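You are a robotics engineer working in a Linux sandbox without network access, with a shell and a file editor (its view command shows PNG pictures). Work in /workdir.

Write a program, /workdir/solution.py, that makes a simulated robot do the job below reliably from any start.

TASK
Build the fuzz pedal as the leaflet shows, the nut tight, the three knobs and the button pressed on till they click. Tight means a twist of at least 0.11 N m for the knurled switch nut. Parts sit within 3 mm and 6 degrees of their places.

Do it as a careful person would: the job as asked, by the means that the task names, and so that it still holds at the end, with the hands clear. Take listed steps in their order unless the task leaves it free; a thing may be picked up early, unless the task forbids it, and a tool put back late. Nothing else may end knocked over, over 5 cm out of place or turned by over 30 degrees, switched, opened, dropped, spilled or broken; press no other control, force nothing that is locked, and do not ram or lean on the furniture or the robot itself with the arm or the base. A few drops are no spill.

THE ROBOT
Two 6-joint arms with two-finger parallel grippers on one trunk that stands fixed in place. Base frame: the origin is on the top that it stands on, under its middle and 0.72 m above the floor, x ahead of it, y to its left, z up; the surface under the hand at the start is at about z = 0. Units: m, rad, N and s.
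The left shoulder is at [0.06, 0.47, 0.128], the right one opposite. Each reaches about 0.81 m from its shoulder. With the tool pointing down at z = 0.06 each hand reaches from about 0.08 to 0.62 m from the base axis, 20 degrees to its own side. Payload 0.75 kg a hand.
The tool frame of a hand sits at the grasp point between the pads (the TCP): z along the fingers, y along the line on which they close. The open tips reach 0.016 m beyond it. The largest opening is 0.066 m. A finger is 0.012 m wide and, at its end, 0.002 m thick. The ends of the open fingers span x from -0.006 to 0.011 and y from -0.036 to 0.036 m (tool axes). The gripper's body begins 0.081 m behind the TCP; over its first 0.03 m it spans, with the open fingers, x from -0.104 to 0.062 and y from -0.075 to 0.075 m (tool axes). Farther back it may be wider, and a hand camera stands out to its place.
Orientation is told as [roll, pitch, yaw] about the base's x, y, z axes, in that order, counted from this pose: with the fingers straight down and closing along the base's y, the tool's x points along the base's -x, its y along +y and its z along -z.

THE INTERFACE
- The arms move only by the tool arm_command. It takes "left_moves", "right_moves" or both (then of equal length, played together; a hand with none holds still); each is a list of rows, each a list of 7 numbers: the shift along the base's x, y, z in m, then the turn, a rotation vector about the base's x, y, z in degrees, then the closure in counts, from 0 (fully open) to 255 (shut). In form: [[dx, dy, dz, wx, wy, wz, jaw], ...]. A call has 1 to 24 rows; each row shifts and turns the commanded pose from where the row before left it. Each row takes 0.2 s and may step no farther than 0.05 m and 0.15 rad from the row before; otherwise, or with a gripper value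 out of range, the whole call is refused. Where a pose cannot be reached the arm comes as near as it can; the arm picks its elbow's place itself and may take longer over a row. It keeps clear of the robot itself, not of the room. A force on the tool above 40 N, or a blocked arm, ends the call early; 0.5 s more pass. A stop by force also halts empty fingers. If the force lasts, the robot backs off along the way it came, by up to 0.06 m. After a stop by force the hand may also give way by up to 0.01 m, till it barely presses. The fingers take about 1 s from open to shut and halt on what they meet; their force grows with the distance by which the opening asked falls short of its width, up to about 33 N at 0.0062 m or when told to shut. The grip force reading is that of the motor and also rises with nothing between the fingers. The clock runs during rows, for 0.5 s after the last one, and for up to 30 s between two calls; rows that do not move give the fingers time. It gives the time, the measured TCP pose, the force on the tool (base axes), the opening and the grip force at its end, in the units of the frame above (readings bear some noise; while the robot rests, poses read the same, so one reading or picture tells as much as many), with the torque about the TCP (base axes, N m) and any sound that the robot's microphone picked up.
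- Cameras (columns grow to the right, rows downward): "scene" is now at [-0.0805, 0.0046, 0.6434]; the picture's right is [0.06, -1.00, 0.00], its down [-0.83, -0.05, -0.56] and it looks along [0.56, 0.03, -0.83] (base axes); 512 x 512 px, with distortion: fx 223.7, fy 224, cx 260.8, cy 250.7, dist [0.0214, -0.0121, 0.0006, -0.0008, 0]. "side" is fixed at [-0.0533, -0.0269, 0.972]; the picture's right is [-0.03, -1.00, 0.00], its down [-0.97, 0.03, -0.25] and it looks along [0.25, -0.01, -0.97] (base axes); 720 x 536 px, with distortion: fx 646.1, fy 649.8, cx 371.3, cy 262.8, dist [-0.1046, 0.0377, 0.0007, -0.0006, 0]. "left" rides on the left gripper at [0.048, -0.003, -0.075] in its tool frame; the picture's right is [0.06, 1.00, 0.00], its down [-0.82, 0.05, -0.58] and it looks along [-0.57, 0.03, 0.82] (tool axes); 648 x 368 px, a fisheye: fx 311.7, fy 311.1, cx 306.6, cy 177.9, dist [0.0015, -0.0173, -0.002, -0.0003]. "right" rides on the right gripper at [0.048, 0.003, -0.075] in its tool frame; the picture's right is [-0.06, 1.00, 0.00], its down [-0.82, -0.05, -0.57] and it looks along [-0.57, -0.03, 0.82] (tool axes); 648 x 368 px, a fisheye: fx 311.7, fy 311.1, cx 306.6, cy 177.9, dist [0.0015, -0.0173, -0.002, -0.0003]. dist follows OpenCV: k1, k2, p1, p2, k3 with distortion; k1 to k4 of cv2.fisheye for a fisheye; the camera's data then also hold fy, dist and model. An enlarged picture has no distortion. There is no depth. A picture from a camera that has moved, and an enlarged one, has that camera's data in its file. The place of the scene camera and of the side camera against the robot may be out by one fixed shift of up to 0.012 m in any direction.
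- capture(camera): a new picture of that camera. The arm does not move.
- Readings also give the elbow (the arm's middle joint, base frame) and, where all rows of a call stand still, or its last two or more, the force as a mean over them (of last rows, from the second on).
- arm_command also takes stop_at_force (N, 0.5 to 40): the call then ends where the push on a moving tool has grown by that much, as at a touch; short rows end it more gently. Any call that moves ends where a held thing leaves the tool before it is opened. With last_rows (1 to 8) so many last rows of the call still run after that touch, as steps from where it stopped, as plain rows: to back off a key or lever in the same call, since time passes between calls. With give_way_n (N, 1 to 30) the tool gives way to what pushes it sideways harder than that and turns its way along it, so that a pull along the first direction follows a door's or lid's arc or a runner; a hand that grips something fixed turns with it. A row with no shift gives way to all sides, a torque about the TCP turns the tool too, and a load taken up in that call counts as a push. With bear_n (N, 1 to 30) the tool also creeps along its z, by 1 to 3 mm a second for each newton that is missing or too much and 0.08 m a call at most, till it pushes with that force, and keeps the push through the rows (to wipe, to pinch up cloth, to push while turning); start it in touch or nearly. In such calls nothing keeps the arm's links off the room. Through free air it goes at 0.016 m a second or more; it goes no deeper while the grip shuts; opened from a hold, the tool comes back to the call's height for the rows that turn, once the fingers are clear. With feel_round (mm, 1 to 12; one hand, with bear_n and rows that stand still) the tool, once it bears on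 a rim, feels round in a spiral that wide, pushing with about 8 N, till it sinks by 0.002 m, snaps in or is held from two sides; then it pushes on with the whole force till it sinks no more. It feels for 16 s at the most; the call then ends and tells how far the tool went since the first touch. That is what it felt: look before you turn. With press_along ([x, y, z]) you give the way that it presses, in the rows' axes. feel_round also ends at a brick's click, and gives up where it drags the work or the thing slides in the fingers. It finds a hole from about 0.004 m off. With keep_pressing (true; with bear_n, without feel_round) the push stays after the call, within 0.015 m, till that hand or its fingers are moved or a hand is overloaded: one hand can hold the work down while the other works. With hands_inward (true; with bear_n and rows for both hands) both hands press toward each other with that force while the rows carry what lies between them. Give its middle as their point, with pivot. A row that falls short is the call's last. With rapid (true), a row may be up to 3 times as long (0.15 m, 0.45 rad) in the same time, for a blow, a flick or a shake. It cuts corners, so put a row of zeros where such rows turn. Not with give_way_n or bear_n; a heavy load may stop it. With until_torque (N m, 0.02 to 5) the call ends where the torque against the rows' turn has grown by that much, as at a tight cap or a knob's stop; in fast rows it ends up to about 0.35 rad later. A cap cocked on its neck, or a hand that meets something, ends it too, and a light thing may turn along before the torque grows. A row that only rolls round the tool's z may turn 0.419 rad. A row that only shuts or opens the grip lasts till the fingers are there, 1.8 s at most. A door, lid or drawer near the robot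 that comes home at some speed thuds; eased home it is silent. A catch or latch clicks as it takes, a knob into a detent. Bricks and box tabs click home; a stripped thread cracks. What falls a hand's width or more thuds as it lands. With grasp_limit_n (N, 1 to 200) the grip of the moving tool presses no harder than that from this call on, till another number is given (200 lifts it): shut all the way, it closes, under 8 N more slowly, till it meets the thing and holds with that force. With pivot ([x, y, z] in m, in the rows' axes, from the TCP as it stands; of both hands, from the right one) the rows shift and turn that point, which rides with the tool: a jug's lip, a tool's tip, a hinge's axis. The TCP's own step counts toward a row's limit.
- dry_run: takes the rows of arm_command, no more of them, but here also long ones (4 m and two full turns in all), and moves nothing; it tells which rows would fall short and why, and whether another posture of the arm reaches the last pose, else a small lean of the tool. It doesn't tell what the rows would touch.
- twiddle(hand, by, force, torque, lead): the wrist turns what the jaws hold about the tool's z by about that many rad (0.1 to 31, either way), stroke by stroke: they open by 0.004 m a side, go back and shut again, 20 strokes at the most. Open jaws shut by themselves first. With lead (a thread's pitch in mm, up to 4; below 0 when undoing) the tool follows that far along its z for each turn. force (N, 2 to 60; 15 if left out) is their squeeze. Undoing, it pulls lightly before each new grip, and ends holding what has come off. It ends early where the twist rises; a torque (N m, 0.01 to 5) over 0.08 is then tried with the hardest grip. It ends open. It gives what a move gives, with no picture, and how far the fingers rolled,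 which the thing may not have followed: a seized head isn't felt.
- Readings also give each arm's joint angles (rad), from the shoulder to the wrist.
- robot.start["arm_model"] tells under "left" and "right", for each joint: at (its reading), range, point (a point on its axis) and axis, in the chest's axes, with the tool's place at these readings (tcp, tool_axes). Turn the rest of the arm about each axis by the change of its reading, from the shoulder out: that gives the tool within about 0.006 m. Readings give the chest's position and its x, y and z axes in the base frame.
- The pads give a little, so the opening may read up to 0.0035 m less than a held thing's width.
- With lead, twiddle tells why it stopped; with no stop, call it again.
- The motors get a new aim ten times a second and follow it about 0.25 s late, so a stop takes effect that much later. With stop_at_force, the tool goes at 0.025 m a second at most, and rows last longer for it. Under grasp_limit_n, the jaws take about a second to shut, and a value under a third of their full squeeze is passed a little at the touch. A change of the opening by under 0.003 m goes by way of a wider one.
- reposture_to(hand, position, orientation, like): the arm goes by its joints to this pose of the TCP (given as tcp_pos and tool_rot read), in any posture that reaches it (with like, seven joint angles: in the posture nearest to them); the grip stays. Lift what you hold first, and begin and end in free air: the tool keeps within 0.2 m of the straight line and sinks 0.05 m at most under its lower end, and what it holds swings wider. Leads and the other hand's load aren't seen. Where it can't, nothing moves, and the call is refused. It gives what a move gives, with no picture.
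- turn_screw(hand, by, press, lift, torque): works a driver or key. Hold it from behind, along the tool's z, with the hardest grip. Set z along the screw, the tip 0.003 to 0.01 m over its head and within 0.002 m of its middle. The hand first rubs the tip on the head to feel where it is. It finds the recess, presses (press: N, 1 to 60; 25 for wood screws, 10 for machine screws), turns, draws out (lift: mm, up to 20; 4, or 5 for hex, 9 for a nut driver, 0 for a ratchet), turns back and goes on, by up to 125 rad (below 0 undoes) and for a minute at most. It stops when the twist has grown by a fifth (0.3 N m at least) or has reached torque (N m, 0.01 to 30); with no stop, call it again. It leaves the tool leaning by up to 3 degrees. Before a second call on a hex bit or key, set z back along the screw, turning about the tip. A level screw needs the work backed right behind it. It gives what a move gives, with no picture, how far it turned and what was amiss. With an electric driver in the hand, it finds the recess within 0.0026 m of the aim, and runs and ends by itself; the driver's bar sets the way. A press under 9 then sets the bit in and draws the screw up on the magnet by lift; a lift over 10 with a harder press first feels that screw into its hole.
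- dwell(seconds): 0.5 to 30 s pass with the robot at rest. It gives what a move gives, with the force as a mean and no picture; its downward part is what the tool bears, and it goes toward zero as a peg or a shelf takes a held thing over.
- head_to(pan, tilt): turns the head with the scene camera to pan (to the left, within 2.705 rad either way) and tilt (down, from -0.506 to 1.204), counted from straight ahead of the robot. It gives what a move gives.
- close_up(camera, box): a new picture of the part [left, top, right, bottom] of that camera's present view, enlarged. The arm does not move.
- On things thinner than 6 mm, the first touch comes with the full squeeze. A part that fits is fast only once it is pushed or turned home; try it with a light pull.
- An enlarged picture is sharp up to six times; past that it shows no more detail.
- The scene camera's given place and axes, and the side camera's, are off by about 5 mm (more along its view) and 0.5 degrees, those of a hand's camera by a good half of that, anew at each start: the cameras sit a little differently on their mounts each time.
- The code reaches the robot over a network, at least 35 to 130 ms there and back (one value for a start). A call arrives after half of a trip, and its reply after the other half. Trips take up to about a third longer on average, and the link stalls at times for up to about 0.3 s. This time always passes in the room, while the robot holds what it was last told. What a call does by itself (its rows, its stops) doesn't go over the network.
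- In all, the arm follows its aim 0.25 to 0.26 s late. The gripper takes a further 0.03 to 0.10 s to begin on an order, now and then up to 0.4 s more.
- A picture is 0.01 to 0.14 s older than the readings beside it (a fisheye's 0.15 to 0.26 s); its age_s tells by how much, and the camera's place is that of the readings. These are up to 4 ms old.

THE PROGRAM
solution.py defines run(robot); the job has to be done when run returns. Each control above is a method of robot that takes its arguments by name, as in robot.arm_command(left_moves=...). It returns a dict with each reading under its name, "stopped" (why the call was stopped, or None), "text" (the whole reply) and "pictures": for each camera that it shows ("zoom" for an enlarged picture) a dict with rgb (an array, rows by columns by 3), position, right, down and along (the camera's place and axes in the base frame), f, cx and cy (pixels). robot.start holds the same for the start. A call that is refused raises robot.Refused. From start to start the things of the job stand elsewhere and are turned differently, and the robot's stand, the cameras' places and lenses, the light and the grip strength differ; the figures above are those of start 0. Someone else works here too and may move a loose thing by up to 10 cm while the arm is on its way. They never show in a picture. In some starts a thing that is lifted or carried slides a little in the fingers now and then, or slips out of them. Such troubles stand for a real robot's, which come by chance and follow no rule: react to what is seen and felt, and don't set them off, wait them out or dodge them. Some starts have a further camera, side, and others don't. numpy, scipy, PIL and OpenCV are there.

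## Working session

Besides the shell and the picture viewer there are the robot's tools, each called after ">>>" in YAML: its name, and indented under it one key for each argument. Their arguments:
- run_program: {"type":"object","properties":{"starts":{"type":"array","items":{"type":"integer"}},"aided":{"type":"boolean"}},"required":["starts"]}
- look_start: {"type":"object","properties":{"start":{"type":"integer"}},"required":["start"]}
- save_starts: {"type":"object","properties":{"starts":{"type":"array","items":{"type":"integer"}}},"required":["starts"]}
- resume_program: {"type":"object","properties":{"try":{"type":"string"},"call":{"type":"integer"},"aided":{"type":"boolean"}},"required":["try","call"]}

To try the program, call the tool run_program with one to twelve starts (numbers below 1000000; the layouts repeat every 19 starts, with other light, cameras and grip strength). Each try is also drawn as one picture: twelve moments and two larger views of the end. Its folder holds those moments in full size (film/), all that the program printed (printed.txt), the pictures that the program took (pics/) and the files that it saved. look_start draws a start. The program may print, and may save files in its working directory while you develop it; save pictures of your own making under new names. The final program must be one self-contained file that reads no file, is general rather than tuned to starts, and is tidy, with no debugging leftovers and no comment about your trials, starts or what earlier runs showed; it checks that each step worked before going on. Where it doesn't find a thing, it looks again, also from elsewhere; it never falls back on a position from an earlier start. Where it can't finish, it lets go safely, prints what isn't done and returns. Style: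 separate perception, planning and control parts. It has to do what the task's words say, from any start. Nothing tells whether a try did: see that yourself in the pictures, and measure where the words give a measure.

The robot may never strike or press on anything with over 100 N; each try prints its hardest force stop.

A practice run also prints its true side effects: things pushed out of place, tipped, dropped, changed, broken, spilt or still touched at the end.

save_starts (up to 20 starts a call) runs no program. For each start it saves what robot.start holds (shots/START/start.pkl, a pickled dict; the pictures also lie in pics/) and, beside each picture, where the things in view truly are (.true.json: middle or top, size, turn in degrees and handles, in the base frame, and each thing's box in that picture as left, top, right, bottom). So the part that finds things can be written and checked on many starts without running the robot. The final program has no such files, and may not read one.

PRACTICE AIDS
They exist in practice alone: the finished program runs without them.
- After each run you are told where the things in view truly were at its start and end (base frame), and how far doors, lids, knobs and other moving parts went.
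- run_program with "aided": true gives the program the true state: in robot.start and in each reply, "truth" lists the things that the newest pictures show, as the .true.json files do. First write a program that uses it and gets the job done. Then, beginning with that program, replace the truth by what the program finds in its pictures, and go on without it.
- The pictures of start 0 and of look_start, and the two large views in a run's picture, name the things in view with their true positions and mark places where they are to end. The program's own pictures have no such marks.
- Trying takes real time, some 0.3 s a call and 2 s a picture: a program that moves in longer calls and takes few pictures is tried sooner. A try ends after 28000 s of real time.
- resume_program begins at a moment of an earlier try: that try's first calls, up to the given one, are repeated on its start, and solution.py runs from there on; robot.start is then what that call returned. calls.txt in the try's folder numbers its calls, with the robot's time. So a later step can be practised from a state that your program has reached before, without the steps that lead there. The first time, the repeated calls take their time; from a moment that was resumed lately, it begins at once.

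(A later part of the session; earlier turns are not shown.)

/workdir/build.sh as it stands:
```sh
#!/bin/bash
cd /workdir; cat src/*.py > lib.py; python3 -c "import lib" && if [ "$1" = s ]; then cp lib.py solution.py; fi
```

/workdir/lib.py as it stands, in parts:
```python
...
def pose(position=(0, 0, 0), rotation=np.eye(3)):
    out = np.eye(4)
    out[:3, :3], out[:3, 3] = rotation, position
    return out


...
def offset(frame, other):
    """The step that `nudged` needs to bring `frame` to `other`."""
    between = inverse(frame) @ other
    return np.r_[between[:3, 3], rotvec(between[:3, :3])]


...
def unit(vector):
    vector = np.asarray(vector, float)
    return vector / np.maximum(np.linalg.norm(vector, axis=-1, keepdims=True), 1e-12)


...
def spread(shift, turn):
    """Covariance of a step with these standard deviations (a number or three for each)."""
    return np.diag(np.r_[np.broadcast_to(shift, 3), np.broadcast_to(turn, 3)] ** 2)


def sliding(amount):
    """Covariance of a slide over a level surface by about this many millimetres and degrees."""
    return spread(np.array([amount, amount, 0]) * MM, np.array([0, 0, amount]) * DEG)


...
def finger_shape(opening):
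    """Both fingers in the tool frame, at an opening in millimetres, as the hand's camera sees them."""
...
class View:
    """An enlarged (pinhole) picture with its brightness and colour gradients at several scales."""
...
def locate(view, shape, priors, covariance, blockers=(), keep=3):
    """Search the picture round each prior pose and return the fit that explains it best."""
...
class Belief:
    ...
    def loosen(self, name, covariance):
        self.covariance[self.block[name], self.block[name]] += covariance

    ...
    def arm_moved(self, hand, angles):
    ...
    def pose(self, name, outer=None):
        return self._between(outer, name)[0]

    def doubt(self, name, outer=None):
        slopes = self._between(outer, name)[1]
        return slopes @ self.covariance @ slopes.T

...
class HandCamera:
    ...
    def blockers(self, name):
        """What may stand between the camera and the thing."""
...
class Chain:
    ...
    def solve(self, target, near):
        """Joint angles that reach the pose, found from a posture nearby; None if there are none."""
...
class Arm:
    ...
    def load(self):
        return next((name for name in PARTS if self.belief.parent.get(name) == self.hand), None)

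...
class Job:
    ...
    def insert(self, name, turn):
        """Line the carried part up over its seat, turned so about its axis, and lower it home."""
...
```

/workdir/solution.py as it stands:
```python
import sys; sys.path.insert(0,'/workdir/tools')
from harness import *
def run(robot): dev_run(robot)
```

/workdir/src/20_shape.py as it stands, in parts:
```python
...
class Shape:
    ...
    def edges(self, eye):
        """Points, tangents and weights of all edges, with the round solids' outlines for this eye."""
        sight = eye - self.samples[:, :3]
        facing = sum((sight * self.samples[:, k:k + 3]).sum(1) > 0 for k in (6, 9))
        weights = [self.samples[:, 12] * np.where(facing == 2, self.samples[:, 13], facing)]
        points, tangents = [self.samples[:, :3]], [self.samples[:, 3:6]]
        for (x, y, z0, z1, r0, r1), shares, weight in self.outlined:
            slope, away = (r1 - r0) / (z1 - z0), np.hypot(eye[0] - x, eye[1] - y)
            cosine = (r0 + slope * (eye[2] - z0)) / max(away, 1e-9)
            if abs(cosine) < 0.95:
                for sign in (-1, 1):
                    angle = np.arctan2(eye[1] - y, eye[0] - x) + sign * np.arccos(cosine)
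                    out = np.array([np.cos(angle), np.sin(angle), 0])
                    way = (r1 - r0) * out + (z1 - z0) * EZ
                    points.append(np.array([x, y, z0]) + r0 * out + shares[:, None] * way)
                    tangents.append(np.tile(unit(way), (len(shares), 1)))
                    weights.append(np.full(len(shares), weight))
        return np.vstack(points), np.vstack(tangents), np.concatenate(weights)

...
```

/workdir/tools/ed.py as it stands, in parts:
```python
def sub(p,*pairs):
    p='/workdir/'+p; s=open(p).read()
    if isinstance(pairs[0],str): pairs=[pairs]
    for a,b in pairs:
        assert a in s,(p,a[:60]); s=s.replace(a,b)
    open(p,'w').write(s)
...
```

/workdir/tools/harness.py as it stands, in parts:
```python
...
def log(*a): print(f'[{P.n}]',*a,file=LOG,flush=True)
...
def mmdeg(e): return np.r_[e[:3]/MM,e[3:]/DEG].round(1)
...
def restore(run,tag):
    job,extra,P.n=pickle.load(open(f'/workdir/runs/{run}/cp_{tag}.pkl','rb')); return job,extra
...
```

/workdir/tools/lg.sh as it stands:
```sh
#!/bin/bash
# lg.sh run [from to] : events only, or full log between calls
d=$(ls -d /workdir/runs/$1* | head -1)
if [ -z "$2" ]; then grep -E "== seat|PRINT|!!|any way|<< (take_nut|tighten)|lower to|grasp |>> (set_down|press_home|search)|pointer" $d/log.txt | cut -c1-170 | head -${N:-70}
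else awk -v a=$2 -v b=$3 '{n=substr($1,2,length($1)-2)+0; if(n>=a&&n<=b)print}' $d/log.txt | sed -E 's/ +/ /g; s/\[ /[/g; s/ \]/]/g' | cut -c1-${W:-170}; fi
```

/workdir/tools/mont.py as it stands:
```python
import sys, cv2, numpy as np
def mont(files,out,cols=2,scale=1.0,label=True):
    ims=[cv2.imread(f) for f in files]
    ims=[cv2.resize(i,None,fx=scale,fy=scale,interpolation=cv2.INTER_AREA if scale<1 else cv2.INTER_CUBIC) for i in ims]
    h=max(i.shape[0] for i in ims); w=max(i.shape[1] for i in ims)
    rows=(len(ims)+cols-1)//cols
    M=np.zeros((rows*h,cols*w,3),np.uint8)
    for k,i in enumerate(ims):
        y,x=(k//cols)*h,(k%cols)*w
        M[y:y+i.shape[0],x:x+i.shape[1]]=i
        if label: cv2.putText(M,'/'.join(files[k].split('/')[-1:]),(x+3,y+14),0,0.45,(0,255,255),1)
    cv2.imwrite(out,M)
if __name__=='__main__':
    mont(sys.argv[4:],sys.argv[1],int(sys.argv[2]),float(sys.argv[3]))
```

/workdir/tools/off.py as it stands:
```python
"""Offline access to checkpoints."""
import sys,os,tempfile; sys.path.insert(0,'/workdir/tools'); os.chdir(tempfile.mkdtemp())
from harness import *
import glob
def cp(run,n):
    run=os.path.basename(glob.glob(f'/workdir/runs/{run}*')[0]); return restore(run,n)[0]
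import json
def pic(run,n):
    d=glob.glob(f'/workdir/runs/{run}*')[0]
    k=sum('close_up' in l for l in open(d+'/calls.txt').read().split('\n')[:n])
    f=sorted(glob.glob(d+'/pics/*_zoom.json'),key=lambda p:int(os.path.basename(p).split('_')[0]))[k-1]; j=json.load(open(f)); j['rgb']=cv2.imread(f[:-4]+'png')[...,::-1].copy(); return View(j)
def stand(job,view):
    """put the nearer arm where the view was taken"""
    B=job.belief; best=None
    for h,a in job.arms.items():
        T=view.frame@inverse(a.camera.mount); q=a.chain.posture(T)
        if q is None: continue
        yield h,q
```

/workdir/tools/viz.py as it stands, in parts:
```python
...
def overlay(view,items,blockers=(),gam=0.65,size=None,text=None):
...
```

```bash
cd /workdir && for c in "040_start38 590 612" "044_start51 536 568" "044_start54 695 702" "044_start68 334 345"; do set -- $c; echo == $1; W=150 tools/lg.sh $1 $2 $3 | grep -E "fit (shell|board|switch)|lined|>>|PRINT"; done; python3 tools/mont.py v/a.jpg 3 0.6 runs/040_start38/ov/{592,594,611}.jpg runs/044_start51/ov/{538,540,566}.jpg runs/044_start54/ov/699.jpg runs/044_start68/ov/{336,338}.jpg
```

```text
== 040_start38
[592] fit shell 0.81 119 chi 68 f629 innov [1.3 -0. 1.8 -0.5 2.6 -1.5] sd [1.8 1.6 1. 0.2 0.3 1.1] 0.5s
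[593] fit shell 0.83 117 chi 51 f521 innov [1.3 -0.1 1.9 -0.5 2.5 -1.4] sd [6.2 6.1 1. 0.2 0.3 6.] 1.1s
[594] fit shell 0.56 81 chi 3 f556 innov [1.9 -0.7 3.3 4. 4. -3.2] sd [4.3 4.2 4.1 4. 4. 4.] 1.6s
[595] fit switch 0.62 24 chi 57 f1725 innov [-1.1 2.5 -0.2 -1.4 -1.5 -0.5] sd [1.4 0.5 0.6 0.2 0.3 1.9] 0.3s
[595] >> pick red
[596] >> recognise red
[605] >> deliver red
[606] >> insert red
[609] fit shell 0.81 121 chi 131 f510 innov [-0.4 0.4 -3.2 -3.7 -3.6 1.7] sd [2.1 2. 1.5 0.4 0.4 1.1] 0.2s
[610] fit shell 0.82 124 chi 116 f474 innov [-0.3 0.4 -3.1 -3.8 -3.7 1.8] sd [6.3 6.3 1.5 0.4 0.4 6.] 0.8s
[611] fit shell 0.87 132 chi 3 f492 innov [-0. 0.3 -3.5 -4.7 -4.4 1.9] sd [4.4 4.4 4.3 4. 4. 4.] 0.5s
[612] fit board 0.94 15 chi 2 f1316 innov [-1.2 0.5 0.9 0.6 0.1 0.3] sd [2.6 1.2 0.7 0.3 0.3 2.2] 0.3s
== 044_start51
[536] >> insert red
[538] fit shell 0.60 89 chi 57 f488 innov [-2.2 0.2 1.4 0.3 3.5 -0.2] sd [2.2 2. 1.1 0.3 0.3 1.1] 0.3s
[539] fit shell 0.61 92 chi 50 f446 innov [-2.2 0.2 1.4 0.3 3.6 -0.1] sd [6.3 6.2 1.1 0.3 0.3 6.] 0.9s
[540] fit shell 0.67 110 chi 2 f464 innov [-2.8 0.2 1.2 -0.1 4.9 -0.] sd [4.4 4.4 4.2 4. 4. 4.] 0.7s
[541] fit board 0.83 23 chi 48 f1174 innov [0.2 0.6 -0.7 0.1 -3.7 -0.3] sd [2.5 1.1 0.6 0.3 0.4 2.2] 0.2s
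[544] fit shell 0.67 106 chi 17 f451 innov [0.6 -0.3 0.8 -0.3 1.9 0.1] sd [2.1 1.5 1.2 0.3 0.5 1.] 0.3s
[545] fit board 0.83 15 chi 5 f944 innov [-3.1 1. -0.8 0.2 -0.3 0.9] sd [2.6 1.2 0.5 0.2 0.2 2.2] 0.2s
[547] lined up red True [-1.1 -0.5 12.4 0.4 -0.1 -0.4] true [0.2 -2.2 16. 0. 0. 1.] tilt 6
[564] fit shell 0.53 93 chi 116 f483 innov [-2.5 0.6 2.4 0. 4.6 1.2] sd [2. 1.8 1.2 0.3 0.4 1.1] 0.3s
[565] fit shell 0.81 170 chi 195 f440 innov [-2.4 0.9 -1. -0. -6.3 1.2] sd [6.3 6.2 1.2 0.3 0.4 6.] 1.2s
[566] fit shell 0.81 172 chi 3 f457 innov [-2.3 1. -0.9 0. -6.7 1.2] sd [4.4 4.3 4.2 4. 4. 4.] 1.0s
[567] fit board 0.49 14 chi 31 f1495 innov [3.6 -0.8 -0.8 0.1 0. -1.1] sd [0.7 0.5 0.6 0.3 0.2 0.5] 0.2s
== 044_start54
[697] fit shell 0.74 102 chi 129 f522 innov [-4.1 -0.7 1.7 -0.5 4.5 -0.7] sd [1.7 1.5 0.8 0.2 0.3 1.1] 0.2s
[698] fit shell 0.76 69 chi 102 f472 innov [-3.8 -0.3 2.1 0. 4.2 -0.9] sd [6.1 6.1 0.8 0.2 0.3 6.] 0.4s
[699] fit shell 0.42 58 chi 2 f490 innov [-3.9 -1. 1.3 -0.8 2.5 0.8] sd [4.2 4.2 4.1 4. 4. 4.] 0.8s
[699] >> find_among shell base
[701] fit shell 0.71 58 chi 94 f496 innov [-0.3 0.4 2.3 -0.4 4. -0.2] sd [3.3 3.2 0.9 0.2 0.3 3.] 0.3s
== 044_start68
[336] fit shell 0.64 82 chi 69 f684 innov [-0.3 0.4 0.9 3.1 0.1 -0.3] sd [1.6 1.7 1. 0.3 0.3 1.1] 0.2s
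[337] fit shell 0.72 92 chi 54 f547 innov [-0.3 0.3 0.9 3. 0.2 -0.3] sd [6.1 6.2 1. 0.3 0.3 6.] 0.4s
[338] fit shell 0.74 95 chi 1 f595 innov [-0.5 0.5 0.7 3.6 0.4 -0.2] sd [4.2 4.2 4.1 4. 4. 4.] 0.8s
[339] fit switch 0.89 17 chi 20 f1637 innov [-0.3 2.9 0.6 -0.6 0.2 0.] sd [2.1 0.7 1.4 0.2 2.8 1.9] 0.1s
[340] >> screw_nut
[341] >> take_nut
[343] fit shell 0.95 107 chi 33 f572 innov [0.3 -2.7 -0.8 -3. 1.2 0.6] sd [2.2 2.2 1.2 0.5 1.1 1.1] 0.2s
[344] fit switch 0.92 20 chi 6 f1712 innov [0.4 -1.3 0.5 0.1 0.1 0.1] sd [1.5 0.5 0.5 0.2 0.4 1.9] 0.1s
```

View /workdir/v/a.jpg

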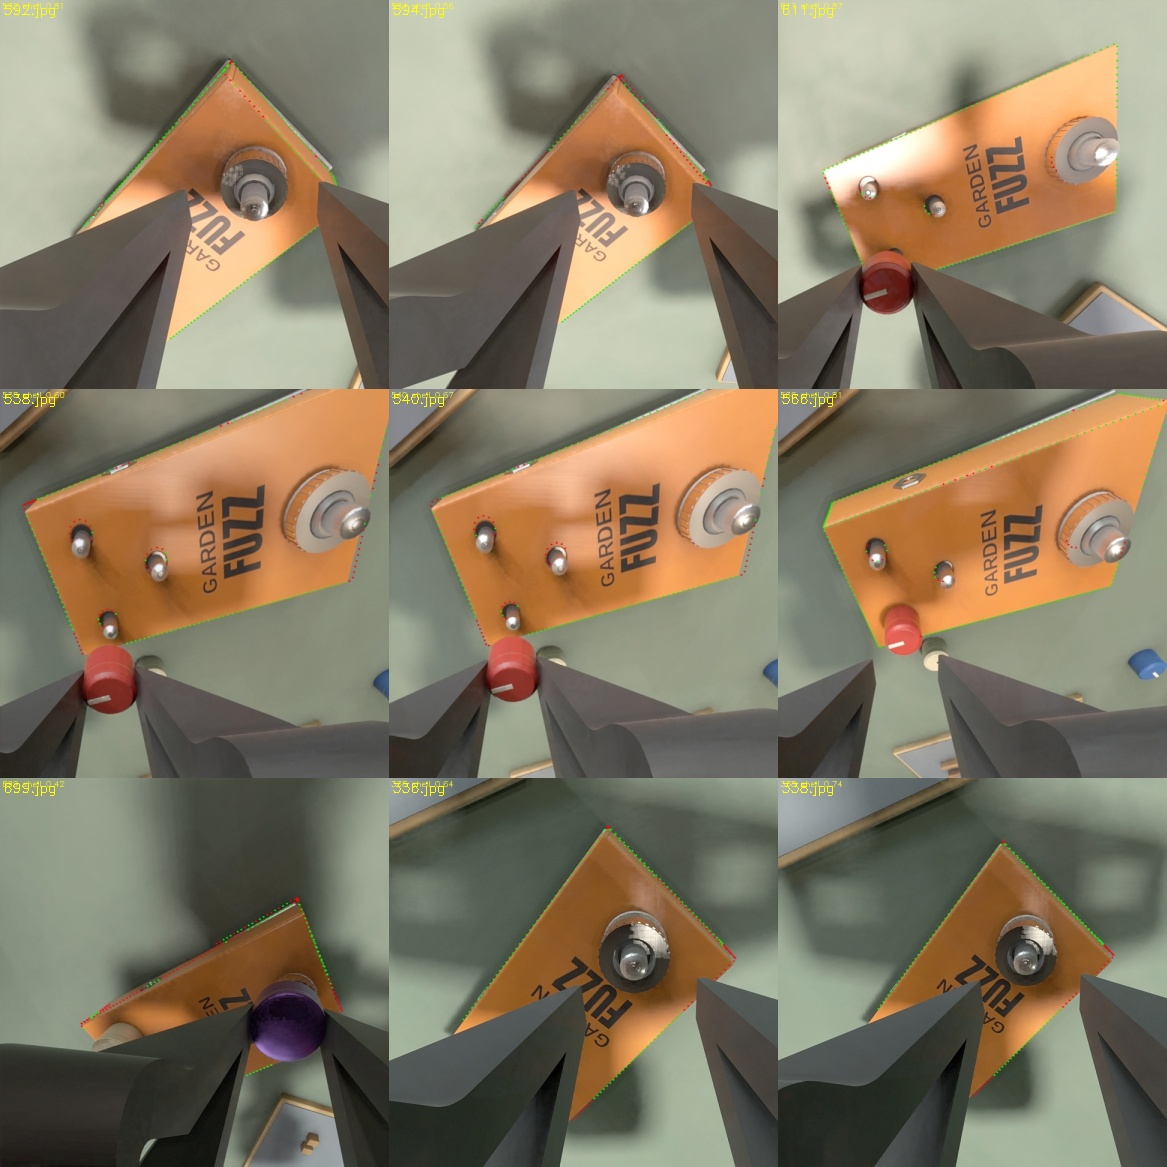

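```bash
cd /workdir && cat > tools/shellset.py <<'E'
"""Builds an offline set of shell fits from logs: (tag, picture file, prior, covariance, blockers)."""
import sys,re; sys.path.insert(0,'/workdir/tools')
from off import *
import off
out=[]
for d in sorted(glob.glob('/workdir/runs/04[014]_*')):
    run=os.path.basename(d); cps=sorted(int(f[3:-4]) for f in os.listdir(d) if f.startswith('cp_'))
    calls=open(d+'/calls.txt').read().split('\n'); files=sorted(glob.glob(d+'/pics/*_zoom.json'),key=lambda p:int(os.path.basename(p).split('_')[0]))
    hand=w=None; last=-9; rolled=False
    for l in open(d+'/log.txt',errors='ignore'):
        m=re.match(r'\[(\d+)\] t=\d+\s+([lr]) .* w ([\d.]+) ',l)
        if m: hand={'l':'left','r':'right'}[m[2]]; w=float(m[3]); continue
        if '== step' in l: rolled=False
        if '>> tighten' in l: rolled=True
        m=re.match(r'\[(\d+)\]\s+fit shell',l)
        if not m or rolled: continue
        n=int(m[1])
        if n-last<3: last=n; continue
        last=n; c=max(k for k in cps if k<n); job=restore(run,c)[0]; B=job.belief
        if B.parent.get('shell')!='base' or 'base' not in B.shapes: continue
        f=files[sum('close_up' in x for x in calls[:n])-1]; j=json.load(open(f)); j['rgb']=np.zeros((4,4,3),np.uint8); v=View(j)
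        q=dict(stand(job,v)).get(hand)
        if q is None: continue
        arm=job.arms[hand]; B.arm_moved(hand,q); B.shapes[hand]=finger_shape(round(min(w,66),1))
        if arm.load and abs(w-arm.held_width)>3: B.shapes.pop(arm.load)
        B.loosen('base',sliding(1)); B.loosen('shell',sliding(.2)); cam=arm.camera
        out.append((f'{run}@{n}',f,B.pose('shell',cam.name),B.doubt('shell',cam.name),cam.blockers('shell')))
    print(run,len(out),flush=True)
pickle.dump(out,open('/tmp/shellset.pkl','wb'))
E
time python3 tools/shellset.py | tail -3
```

```text
044_start56 514
044_start68 553
044_start71 593
real	0m10.987s
user	0m8.038s
sys	0m2.953s
```

```bash
cd /workdir && cat > tools/shelltest.py <<'E'
import sys,re; sys.path.insert(0,'/workdir/tools')
from off import *
from multiprocessing import Pool
D=pickle.load(open('/tmp/shellset.pkl','rb'))
def load(f):
    j=json.load(open(f)); j['rgb']=cv2.imread(f[:-4]+'png')[...,::-1].copy(); return View(j)
def one(k):
    cv2.setNumThreads(1)
    tag,f,prior,doubt,bl=D[k]; v=load(f); sh=PARTS['shell'].shape; t=time.process_time()
    fit=lib.locate(v,sh,[prior],1.5*doubt+spread(.2*MM,.3*DEG),bl); t=time.process_time()-t
    e=offset(prior,fit.seen); chi=e@np.linalg.solve(np.eye(6)+fit.information@(doubt+spread(.25*MM,.3*DEG)),fit.information@e)
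    return tag,fit.score,fit.support,chi,mmdeg(e),t,fit.seen
if __name__=='__main__':
    with Pool(2) as p: R=p.map(one,range(len(D)),8)
    pickle.dump(R,open(f'/tmp/shellres_{sys.argv[1]}.pkl','wb'))
    chi=np.array([r[3] for r in R]); tilt=np.array([np.hypot(*r[4][3:5]) for r in R]); sc=np.array([r[1] for r in R])
    print('n',len(R),'chi>40',(chi>40).sum(),'chi>15',(chi>15).sum(),'tilt>2',(tilt>2).sum(),'tilt>1',(tilt>1).sum(),'score<.5',(sc<.5).sum(),'score',np.percentile(sc,[1,5,50]).round(2),'t',np.mean([r[5] for r in R]).round(2))
    for k,r in enumerate(R):
        if (r[3]>25 or r[1]<.55) and len(sys.argv)>2: print(k,r[0],f'{r[1]:.2f} {r[2]:.0f} chi {r[3]:.0f}',r[4])
E
export OMP_NUM_THREADS=1; time python3 tools/shelltest.py old v
```

```text
n 593 chi>40 30 chi>15 90 tilt>2 43 tilt>1 87 score<.5 2 score [0.62 0.74 0.83] t 0.19
48 040_start31@387 0.80 140 chi 36 [ 6.2 -2.5 -0.1  0.1  0.4  4.6]
50 040_start31@415 0.77 137 chi 31 [ 5.7 -3.2  0.   0.2  0.5  3.8]
84 040_start38@609 0.81 121 chi 133 [-0.4  0.4 -3.2 -3.7 -3.6  1.7]
85 040_start38@615 0.86 124 chi 148 [-0.1  0.5 -2.7 -3.6 -3.9  1.7]
86 040_start38@631 0.84 143 chi 108 [ 0.2  0.4 -2.6 -3.6 -2.9  0.9]
142 040_start40@358 0.81 148 chi 27 [ 2.9  3.5  0.1  0.3  0.6 -5. ]
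143 040_start40@374 0.80 119 chi 51 [ 4.4  6.6  0.2  0.4 -0.1 -6.8]
144 040_start40@389 0.83 153 chi 51 [ 4.4  6.4  0.2  0.3 -0.2 -6.8]
145 040_start40@402 0.78 141 chi 35 [ 3.1  6.1 -0.1  0.3  0.7 -5. ]
146 040_start40@414 0.83 156 chi 36 [ 3.8  5.3 -0.   0.2  0.1 -5.7]
160 040_start41@226 0.86 122 chi 39 [-0.1  0.   2.  -0.3 -2.8 -0.3]
161 040_start41@236 0.90 106 chi 44 [-0.1  0.1  1.6 -0.3 -2.9 -0.3]
162 040_start41@242 0.90 115 chi 31 [-0.3  0.1  1.6 -0.2 -2.4 -0.3]
163 040_start41@250 0.90 109 chi 35 [-0.2 -0.1  1.3 -0.3 -2.6 -0.5]
164 040_start41@255 0.90 103 chi 33 [-0.1  0.5  1.1 -0.2 -2.5 -0.5]
165 040_start41@263 0.85 151 chi 50 [-0.6 -0.1  2.6 -0.  -3.  -0.5]
166 040_start41@280 0.83 141 chi 47 [ 3.7  0.2 -1.   0.4  2.1  0.5]
167 040_start41@287 0.81 130 chi 50 [ 3.9  0.1 -0.5  0.1  2.2  0.4]
168 040_start41@294 0.80 117 chi 53 [ 3.8  0.3 -0.6  0.3  2.3  0.4]
169 040_start41@299 0.81 109 chi 57 [ 4.2  0.5 -1.3  0.8  2.2  0.7]
170 040_start41@306 0.78 109 chi 56 [ 4.   0.5 -1.   0.7  2.2  0.5]
171 040_start41@314 0.78 98 chi 53 [ 3.9  0.6 -1.4  0.9  2.1  0.5]
172 040_start41@321 0.83 108 chi 54 [ 4.   0.5 -1.8  1.2  2.   0.5]
337 041_start47@315 0.84 133 chi 32 [ 4.1 -0.  -0.3  0.2 -0.2  6.1]
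338 041_start47@333 0.82 119 chi 28 [ 6.1  0.4 -0.3  0.4 -0.2  5. ]
346 041_start47@623 0.62 112 chi 26 [-1.3  1.6  0.2  1.8 -0.7  1.6]
347 041_start47@628 0.62 104 chi 38 [-1.7  1.2  0.   1.6 -1.5  1.7]
348 041_start47@642 0.60 117 chi 43 [-1.2  1.6  0.4  2.1 -1.4  1.7]
351 041_start47@672 0.69 91 chi 33 [ 5.2  1.5 -0.9 -0.6  0.8 -2.8]
403 044_start51@538 0.58 90 chi 56 [-2.2  0.2  1.4  0.3  3.5 -0.2]
434 044_start53@376 0.88 95 chi 32 [-4.9 -3.4 -0.5 -0.3  0.3 -4.7]
454 044_start54@305 0.77 116 chi 28 [ 0.1  0.4 -0.2 -1.4  1.6  0.7]
455 044_start54@310 0.79 119 chi 55 [ 0.5  0.1  0.7 -1.3  2.6  0.3]
456 044_start54@317 0.79 101 chi 96 [ 0.4 -0.4  1.3  1.3  3.7  0.2]
457 044_start54@321 0.83 102 chi 86 [ 0.5 -0.3  1.5  1.3  3.5  0.3]
458 044_start54@325 0.81 104 chi 92 [ 0.6 -0.1  1.1  1.1  3.7  0.4]
459 044_start54@331 0.81 135 chi 56 [ 0.7  0.8  1.4 -0.8  2.8  0.5]
461 044_start54@351 0.84 109 chi 25 [-6.1 -0.1 -0.2  1.  -0.6  0.3]
466 044_start54@419 0.93 115 chi 26 [-3.5 -5.  -0.6  0.7 -0.6  1.6]
476 044_start54@673 0.62 78 chi 30 [ 0.4 -2.   1.1 -0.3  1.9  1. ]
496 044_start56@301 0.79 116 chi 256 [ 14.3  -5.2   0.5  -0.3  -0.6 -16. ]
497 044_start56@317 0.77 131 chi 278 [ 15.3  -5.6   0.4  -0.3  -0.8 -16.5]
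498 044_start56@332 0.79 128 chi 245 [ 16.3  -6.7   0.1  -0.6  -0.6 -14.6]
499 044_start56@346 0.79 142 chi 243 [ 17.4  -7.    0.5  -0.4  -0.5 -13.9]
500 044_start56@361 0.74 122 chi 277 [ 18.1  -7.1   0.4  -0.5  -0.9 -15.3]
501 044_start56@378 0.79 135 chi 237 [ 18.6  -7.5   0.8  -0.4  -0.6 -13. ]
508 044_start56@597 0.73 81 chi 49 [-0.8  0.2  0.5 -2.   2.2  1.5]
509 044_start56@601 0.70 65 chi 34 [ 0.4  0.4  1.4 -1.4  2.   1.1]
528 044_start68@307 0.76 83 chi 123 [-0.2  0.5  0.2  4.2 -0.2 -0.2]
533 044_start68@336 0.63 78 chi 67 [-0.6  0.6  1.1  3.2  0.1 -0.5]
534 044_start68@343 0.95 107 chi 33 [ 0.3 -2.7 -0.8 -3.   1.2  0.6]
535 044_start68@360 0.88 88 chi 35 [-0.8 -2.3 -0.7 -2.9  1.3 -0.9]
536 044_start68@374 0.91 89 chi 38 [-0.9 -2.5 -1.  -3.1  1.4 -0.9]
537 044_start68@389 0.92 90 chi 35 [-1.1 -2.3 -1.  -2.9  1.4 -1. ]
538 044_start68@401 0.89 89 chi 36 [-2.  -2.9 -0.5 -3.   1.6 -1.1]
539 044_start68@416 0.93 92 chi 39 [-2.7 -2.  -0.4 -2.9  1.1 -1. ]
540 044_start68@429 0.92 93 chi 39 [-2.4 -2.7 -0.7 -3.   1.5 -1.4]
573 044_start71@389 0.82 149 chi 33 [ 9.8  2.   0.4  0.6 -0.7 -3.5]
583 044_start71@623 0.44 56 chi 32 [ 0.9  0.4 -0.6  1.1 -1.9 -1.3]
587 044_start71@723 0.48 84 chi 20 [14.6 12.1  5.5  7.1 -6.8  5.3]
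589 044_start71@817 0.51 90 chi 6 [13.7  9.7  7.3  2.7 -5.8  3.8]
real	1m2.678s
user	1m54.046s
sys	0m8.116s
```

```bash
cd /workdir && cat > tools/shellview.py <<'E'
from shelltest import *
R=pickle.load(open(f'/tmp/shellres_{sys.argv[1]}.pkl','rb')); ims=[]
for k in map(int,sys.argv[2:]):
    tag,f,prior,doubt,bl=D[k]; v=load(f); sh=PARTS['shell'].shape
    a=overlay(v,[(sh,prior,bl)],text=f'{k} prior'); b=overlay(v,[(sh,R[k][6],bl)],text=f'{k} fit {R[k][1]:.2f}')
    ims.append([cv2.resize(i,(600,600)) for i in (a,b)])
cv2.imwrite('/workdir/v/a.jpg',np.vstack([np.hstack([i[k] for i in ims]) for k in (0,1)]))
E
python3 tools/shellview.py old 160 456 528; cp v/a.jpg v/b.jpg; python3 tools/shellview.py old 166 348 508
```

```text
(no output)
```

View /workdir/v/b.jpg

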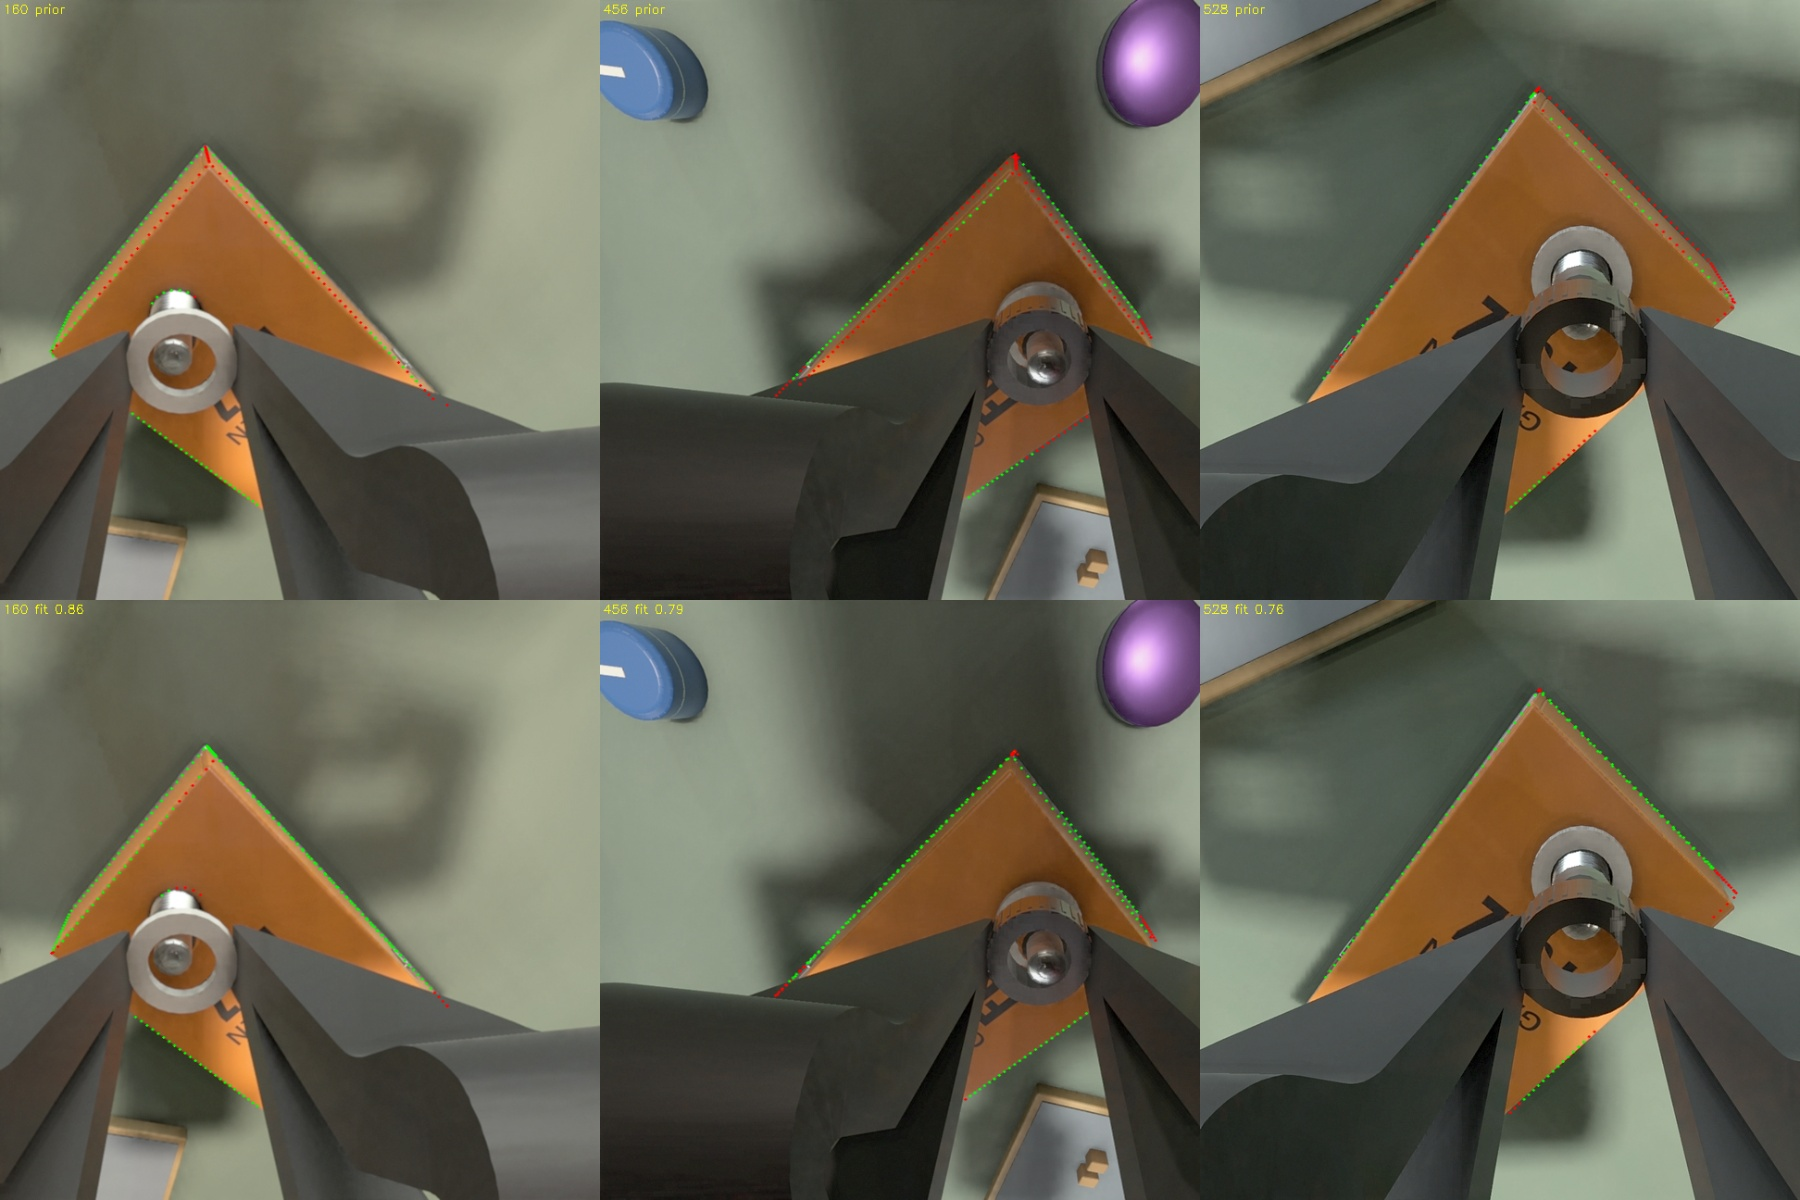

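View /workdir/v/a.jpg

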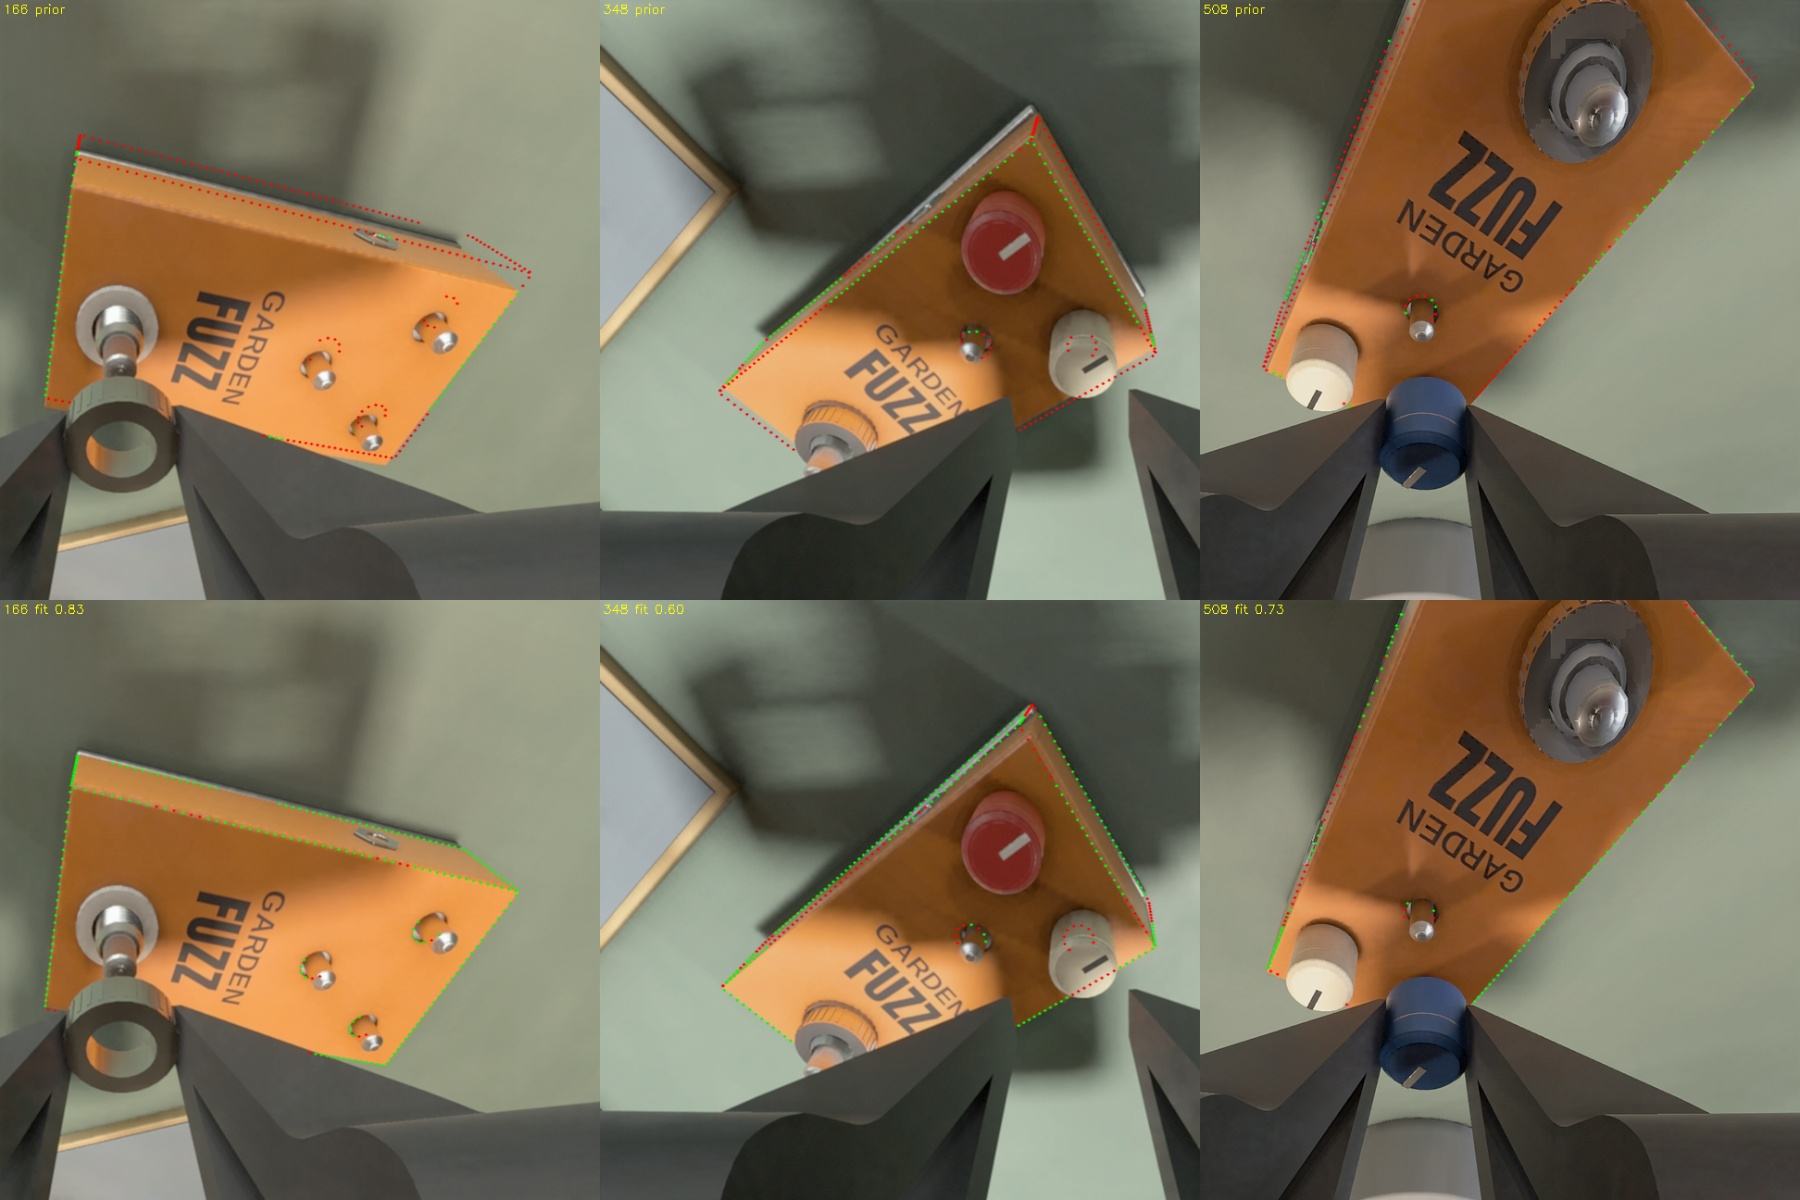

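```bash
cd /workdir && cp -r src /tmp/src_044 && cat tools/ed.py && python3 - <<'E'
import sys; sys.path.insert(0,'tools')
from ed import *
sub('20_shape.py' if False else 'src/20_shape.py','''        sight = eye - self.samples[:, :3]
        facing = sum((sight * self.samples[:, k:k + 3]).sum(1) > 0 for k in (6, 9))
        weights = [self.samples[:, 12] * np.where(facing == 2, self.samples[:, 13], facing)]
''','''        sight = unit(eye - self.samples[:, :3])
        less, more = np.sort([(sight * self.samples[:, k:k + 3]).sum(1) for k in (6, 9)], 0)
        creases = self.samples[:, 13] * np.clip((less - 0.08) / 0.14, 0, 1)
        weights = [self.samples[:, 12] * np.where(less > 0, creases, more > 0)]
''')
E
./build.sh; export OMP_NUM_THREADS=1; time python3 tools/shelltest.py a v
```

```text
def sub(p,*pairs):
    p='/workdir/'+p; s=open(p).read()
    if isinstance(pairs[0],str): pairs=[pairs]
    for a,b in pairs:
        assert a in s,(p,a[:60]); s=s.replace(a,b)
    open(p,'w').write(s)
def between(p,a,b,new):
    p='/workdir/'+p; s=open(p).read(); i=s.index(a); j=s.index(b,i) if b else len(s); open(p,'w').write(s[:i]+new+s[j:])
n 593 chi>40 18 chi>15 63 tilt>2 20 tilt>1 51 score<.5 0 score [0.72 0.75 0.86] t 0.18
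48 040_start31@387 0.85 127 chi 32 [ 6.2 -2.5 -0.1  0.1  0.1  4.5]
50 040_start31@415 0.86 122 chi 26 [ 5.7 -3.2  0.1  0.1 -0.1  3.7]
84 040_start38@609 0.81 121 chi 133 [-0.4  0.4 -3.2 -3.7 -3.6  1.7]
85 040_start38@615 0.86 124 chi 148 [-0.1  0.5 -2.7 -3.6 -3.9  1.7]
86 040_start38@631 0.84 143 chi 108 [ 0.2  0.4 -2.6 -3.6 -2.9  0.9]
142 040_start40@358 0.81 126 chi 25 [ 2.9  3.6  0.   0.3  0.3 -5. ]
143 040_start40@374 0.79 121 chi 52 [ 4.3  6.6  0.1  0.4  0.  -6.8]
144 040_start40@389 0.81 119 chi 51 [ 4.4  6.4  0.2  0.3 -0.2 -6.8]
145 040_start40@402 0.78 122 chi 34 [ 3.1  6.1 -0.1  0.3  0.4 -5. ]
146 040_start40@414 0.81 131 chi 36 [ 3.8  5.3 -0.   0.2  0.  -5.7]
166 040_start41@280 0.83 140 chi 47 [ 3.7  0.2 -1.   0.5  2.1  0.5]
167 040_start41@287 0.81 128 chi 51 [ 3.9  0.1 -0.6  0.1  2.2  0.4]
168 040_start41@294 0.80 117 chi 54 [ 3.8  0.3 -0.6  0.3  2.3  0.4]
169 040_start41@299 0.81 108 chi 58 [ 4.2  0.5 -1.3  0.8  2.2  0.6]
170 040_start41@306 0.79 110 chi 57 [ 4.   0.5 -1.1  0.7  2.3  0.5]
171 040_start41@314 0.79 99 chi 54 [ 3.9  0.6 -1.4  0.8  2.1  0.4]
172 040_start41@321 0.83 108 chi 55 [ 4.   0.5 -1.8  1.2  2.   0.4]
337 041_start47@315 0.86 125 chi 31 [ 4.1 -0.1 -0.3  0.2 -0.2  6. ]
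338 041_start47@333 0.84 112 chi 28 [ 6.1  0.4 -0.3  0.4 -0.2  5. ]
351 041_start47@672 0.72 89 chi 33 [ 5.2  1.5 -0.9 -0.6  0.8 -2.8]
434 044_start53@376 0.88 95 chi 32 [-4.9 -3.4 -0.5 -0.3  0.3 -4.7]
461 044_start54@351 0.84 109 chi 25 [-6.1 -0.1 -0.2  1.  -0.6  0.3]
466 044_start54@419 0.93 115 chi 26 [-3.5 -5.  -0.6  0.7 -0.6  1.6]
496 044_start56@301 0.79 101 chi 259 [ 14.3  -5.1   0.5  -0.2  -0.6 -16.1]
497 044_start56@317 0.76 111 chi 275 [ 15.3  -5.6   0.3  -0.4  -0.9 -16.5]
498 044_start56@332 0.77 107 chi 245 [ 16.3  -6.7  -0.   -0.6  -0.9 -14.6]
499 044_start56@346 0.78 111 chi 240 [ 17.4  -7.    0.4  -0.5  -0.7 -13.9]
500 044_start56@361 0.74 103 chi 273 [ 18.1  -7.1   0.3  -0.6  -1.1 -15.2]
501 044_start56@378 0.75 102 chi 233 [ 18.6  -7.4   0.7  -0.6  -0.8 -13. ]
534 044_start68@343 0.95 107 chi 33 [ 0.3 -2.7 -0.8 -3.   1.2  0.6]
535 044_start68@360 0.88 88 chi 35 [-0.8 -2.3 -0.7 -2.9  1.3 -0.9]
536 044_start68@374 0.91 89 chi 38 [-0.9 -2.5 -1.  -3.1  1.4 -0.9]
537 044_start68@389 0.92 90 chi 35 [-1.1 -2.3 -1.  -2.9  1.4 -1. ]
538 044_start68@401 0.89 89 chi 36 [-2.  -2.9 -0.5 -3.   1.6 -1.1]
539 044_start68@416 0.93 92 chi 39 [-2.7 -2.  -0.4 -2.9  1.1 -1. ]
540 044_start68@429 0.92 93 chi 39 [-2.4 -2.7 -0.7 -3.   1.5 -1.4]
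573 044_start71@389 0.84 132 chi 34 [ 9.7  2.   0.5  0.4 -0.9 -3.6]
real	1m2.791s
user	1m52.542s
sys	0m7.866s
```

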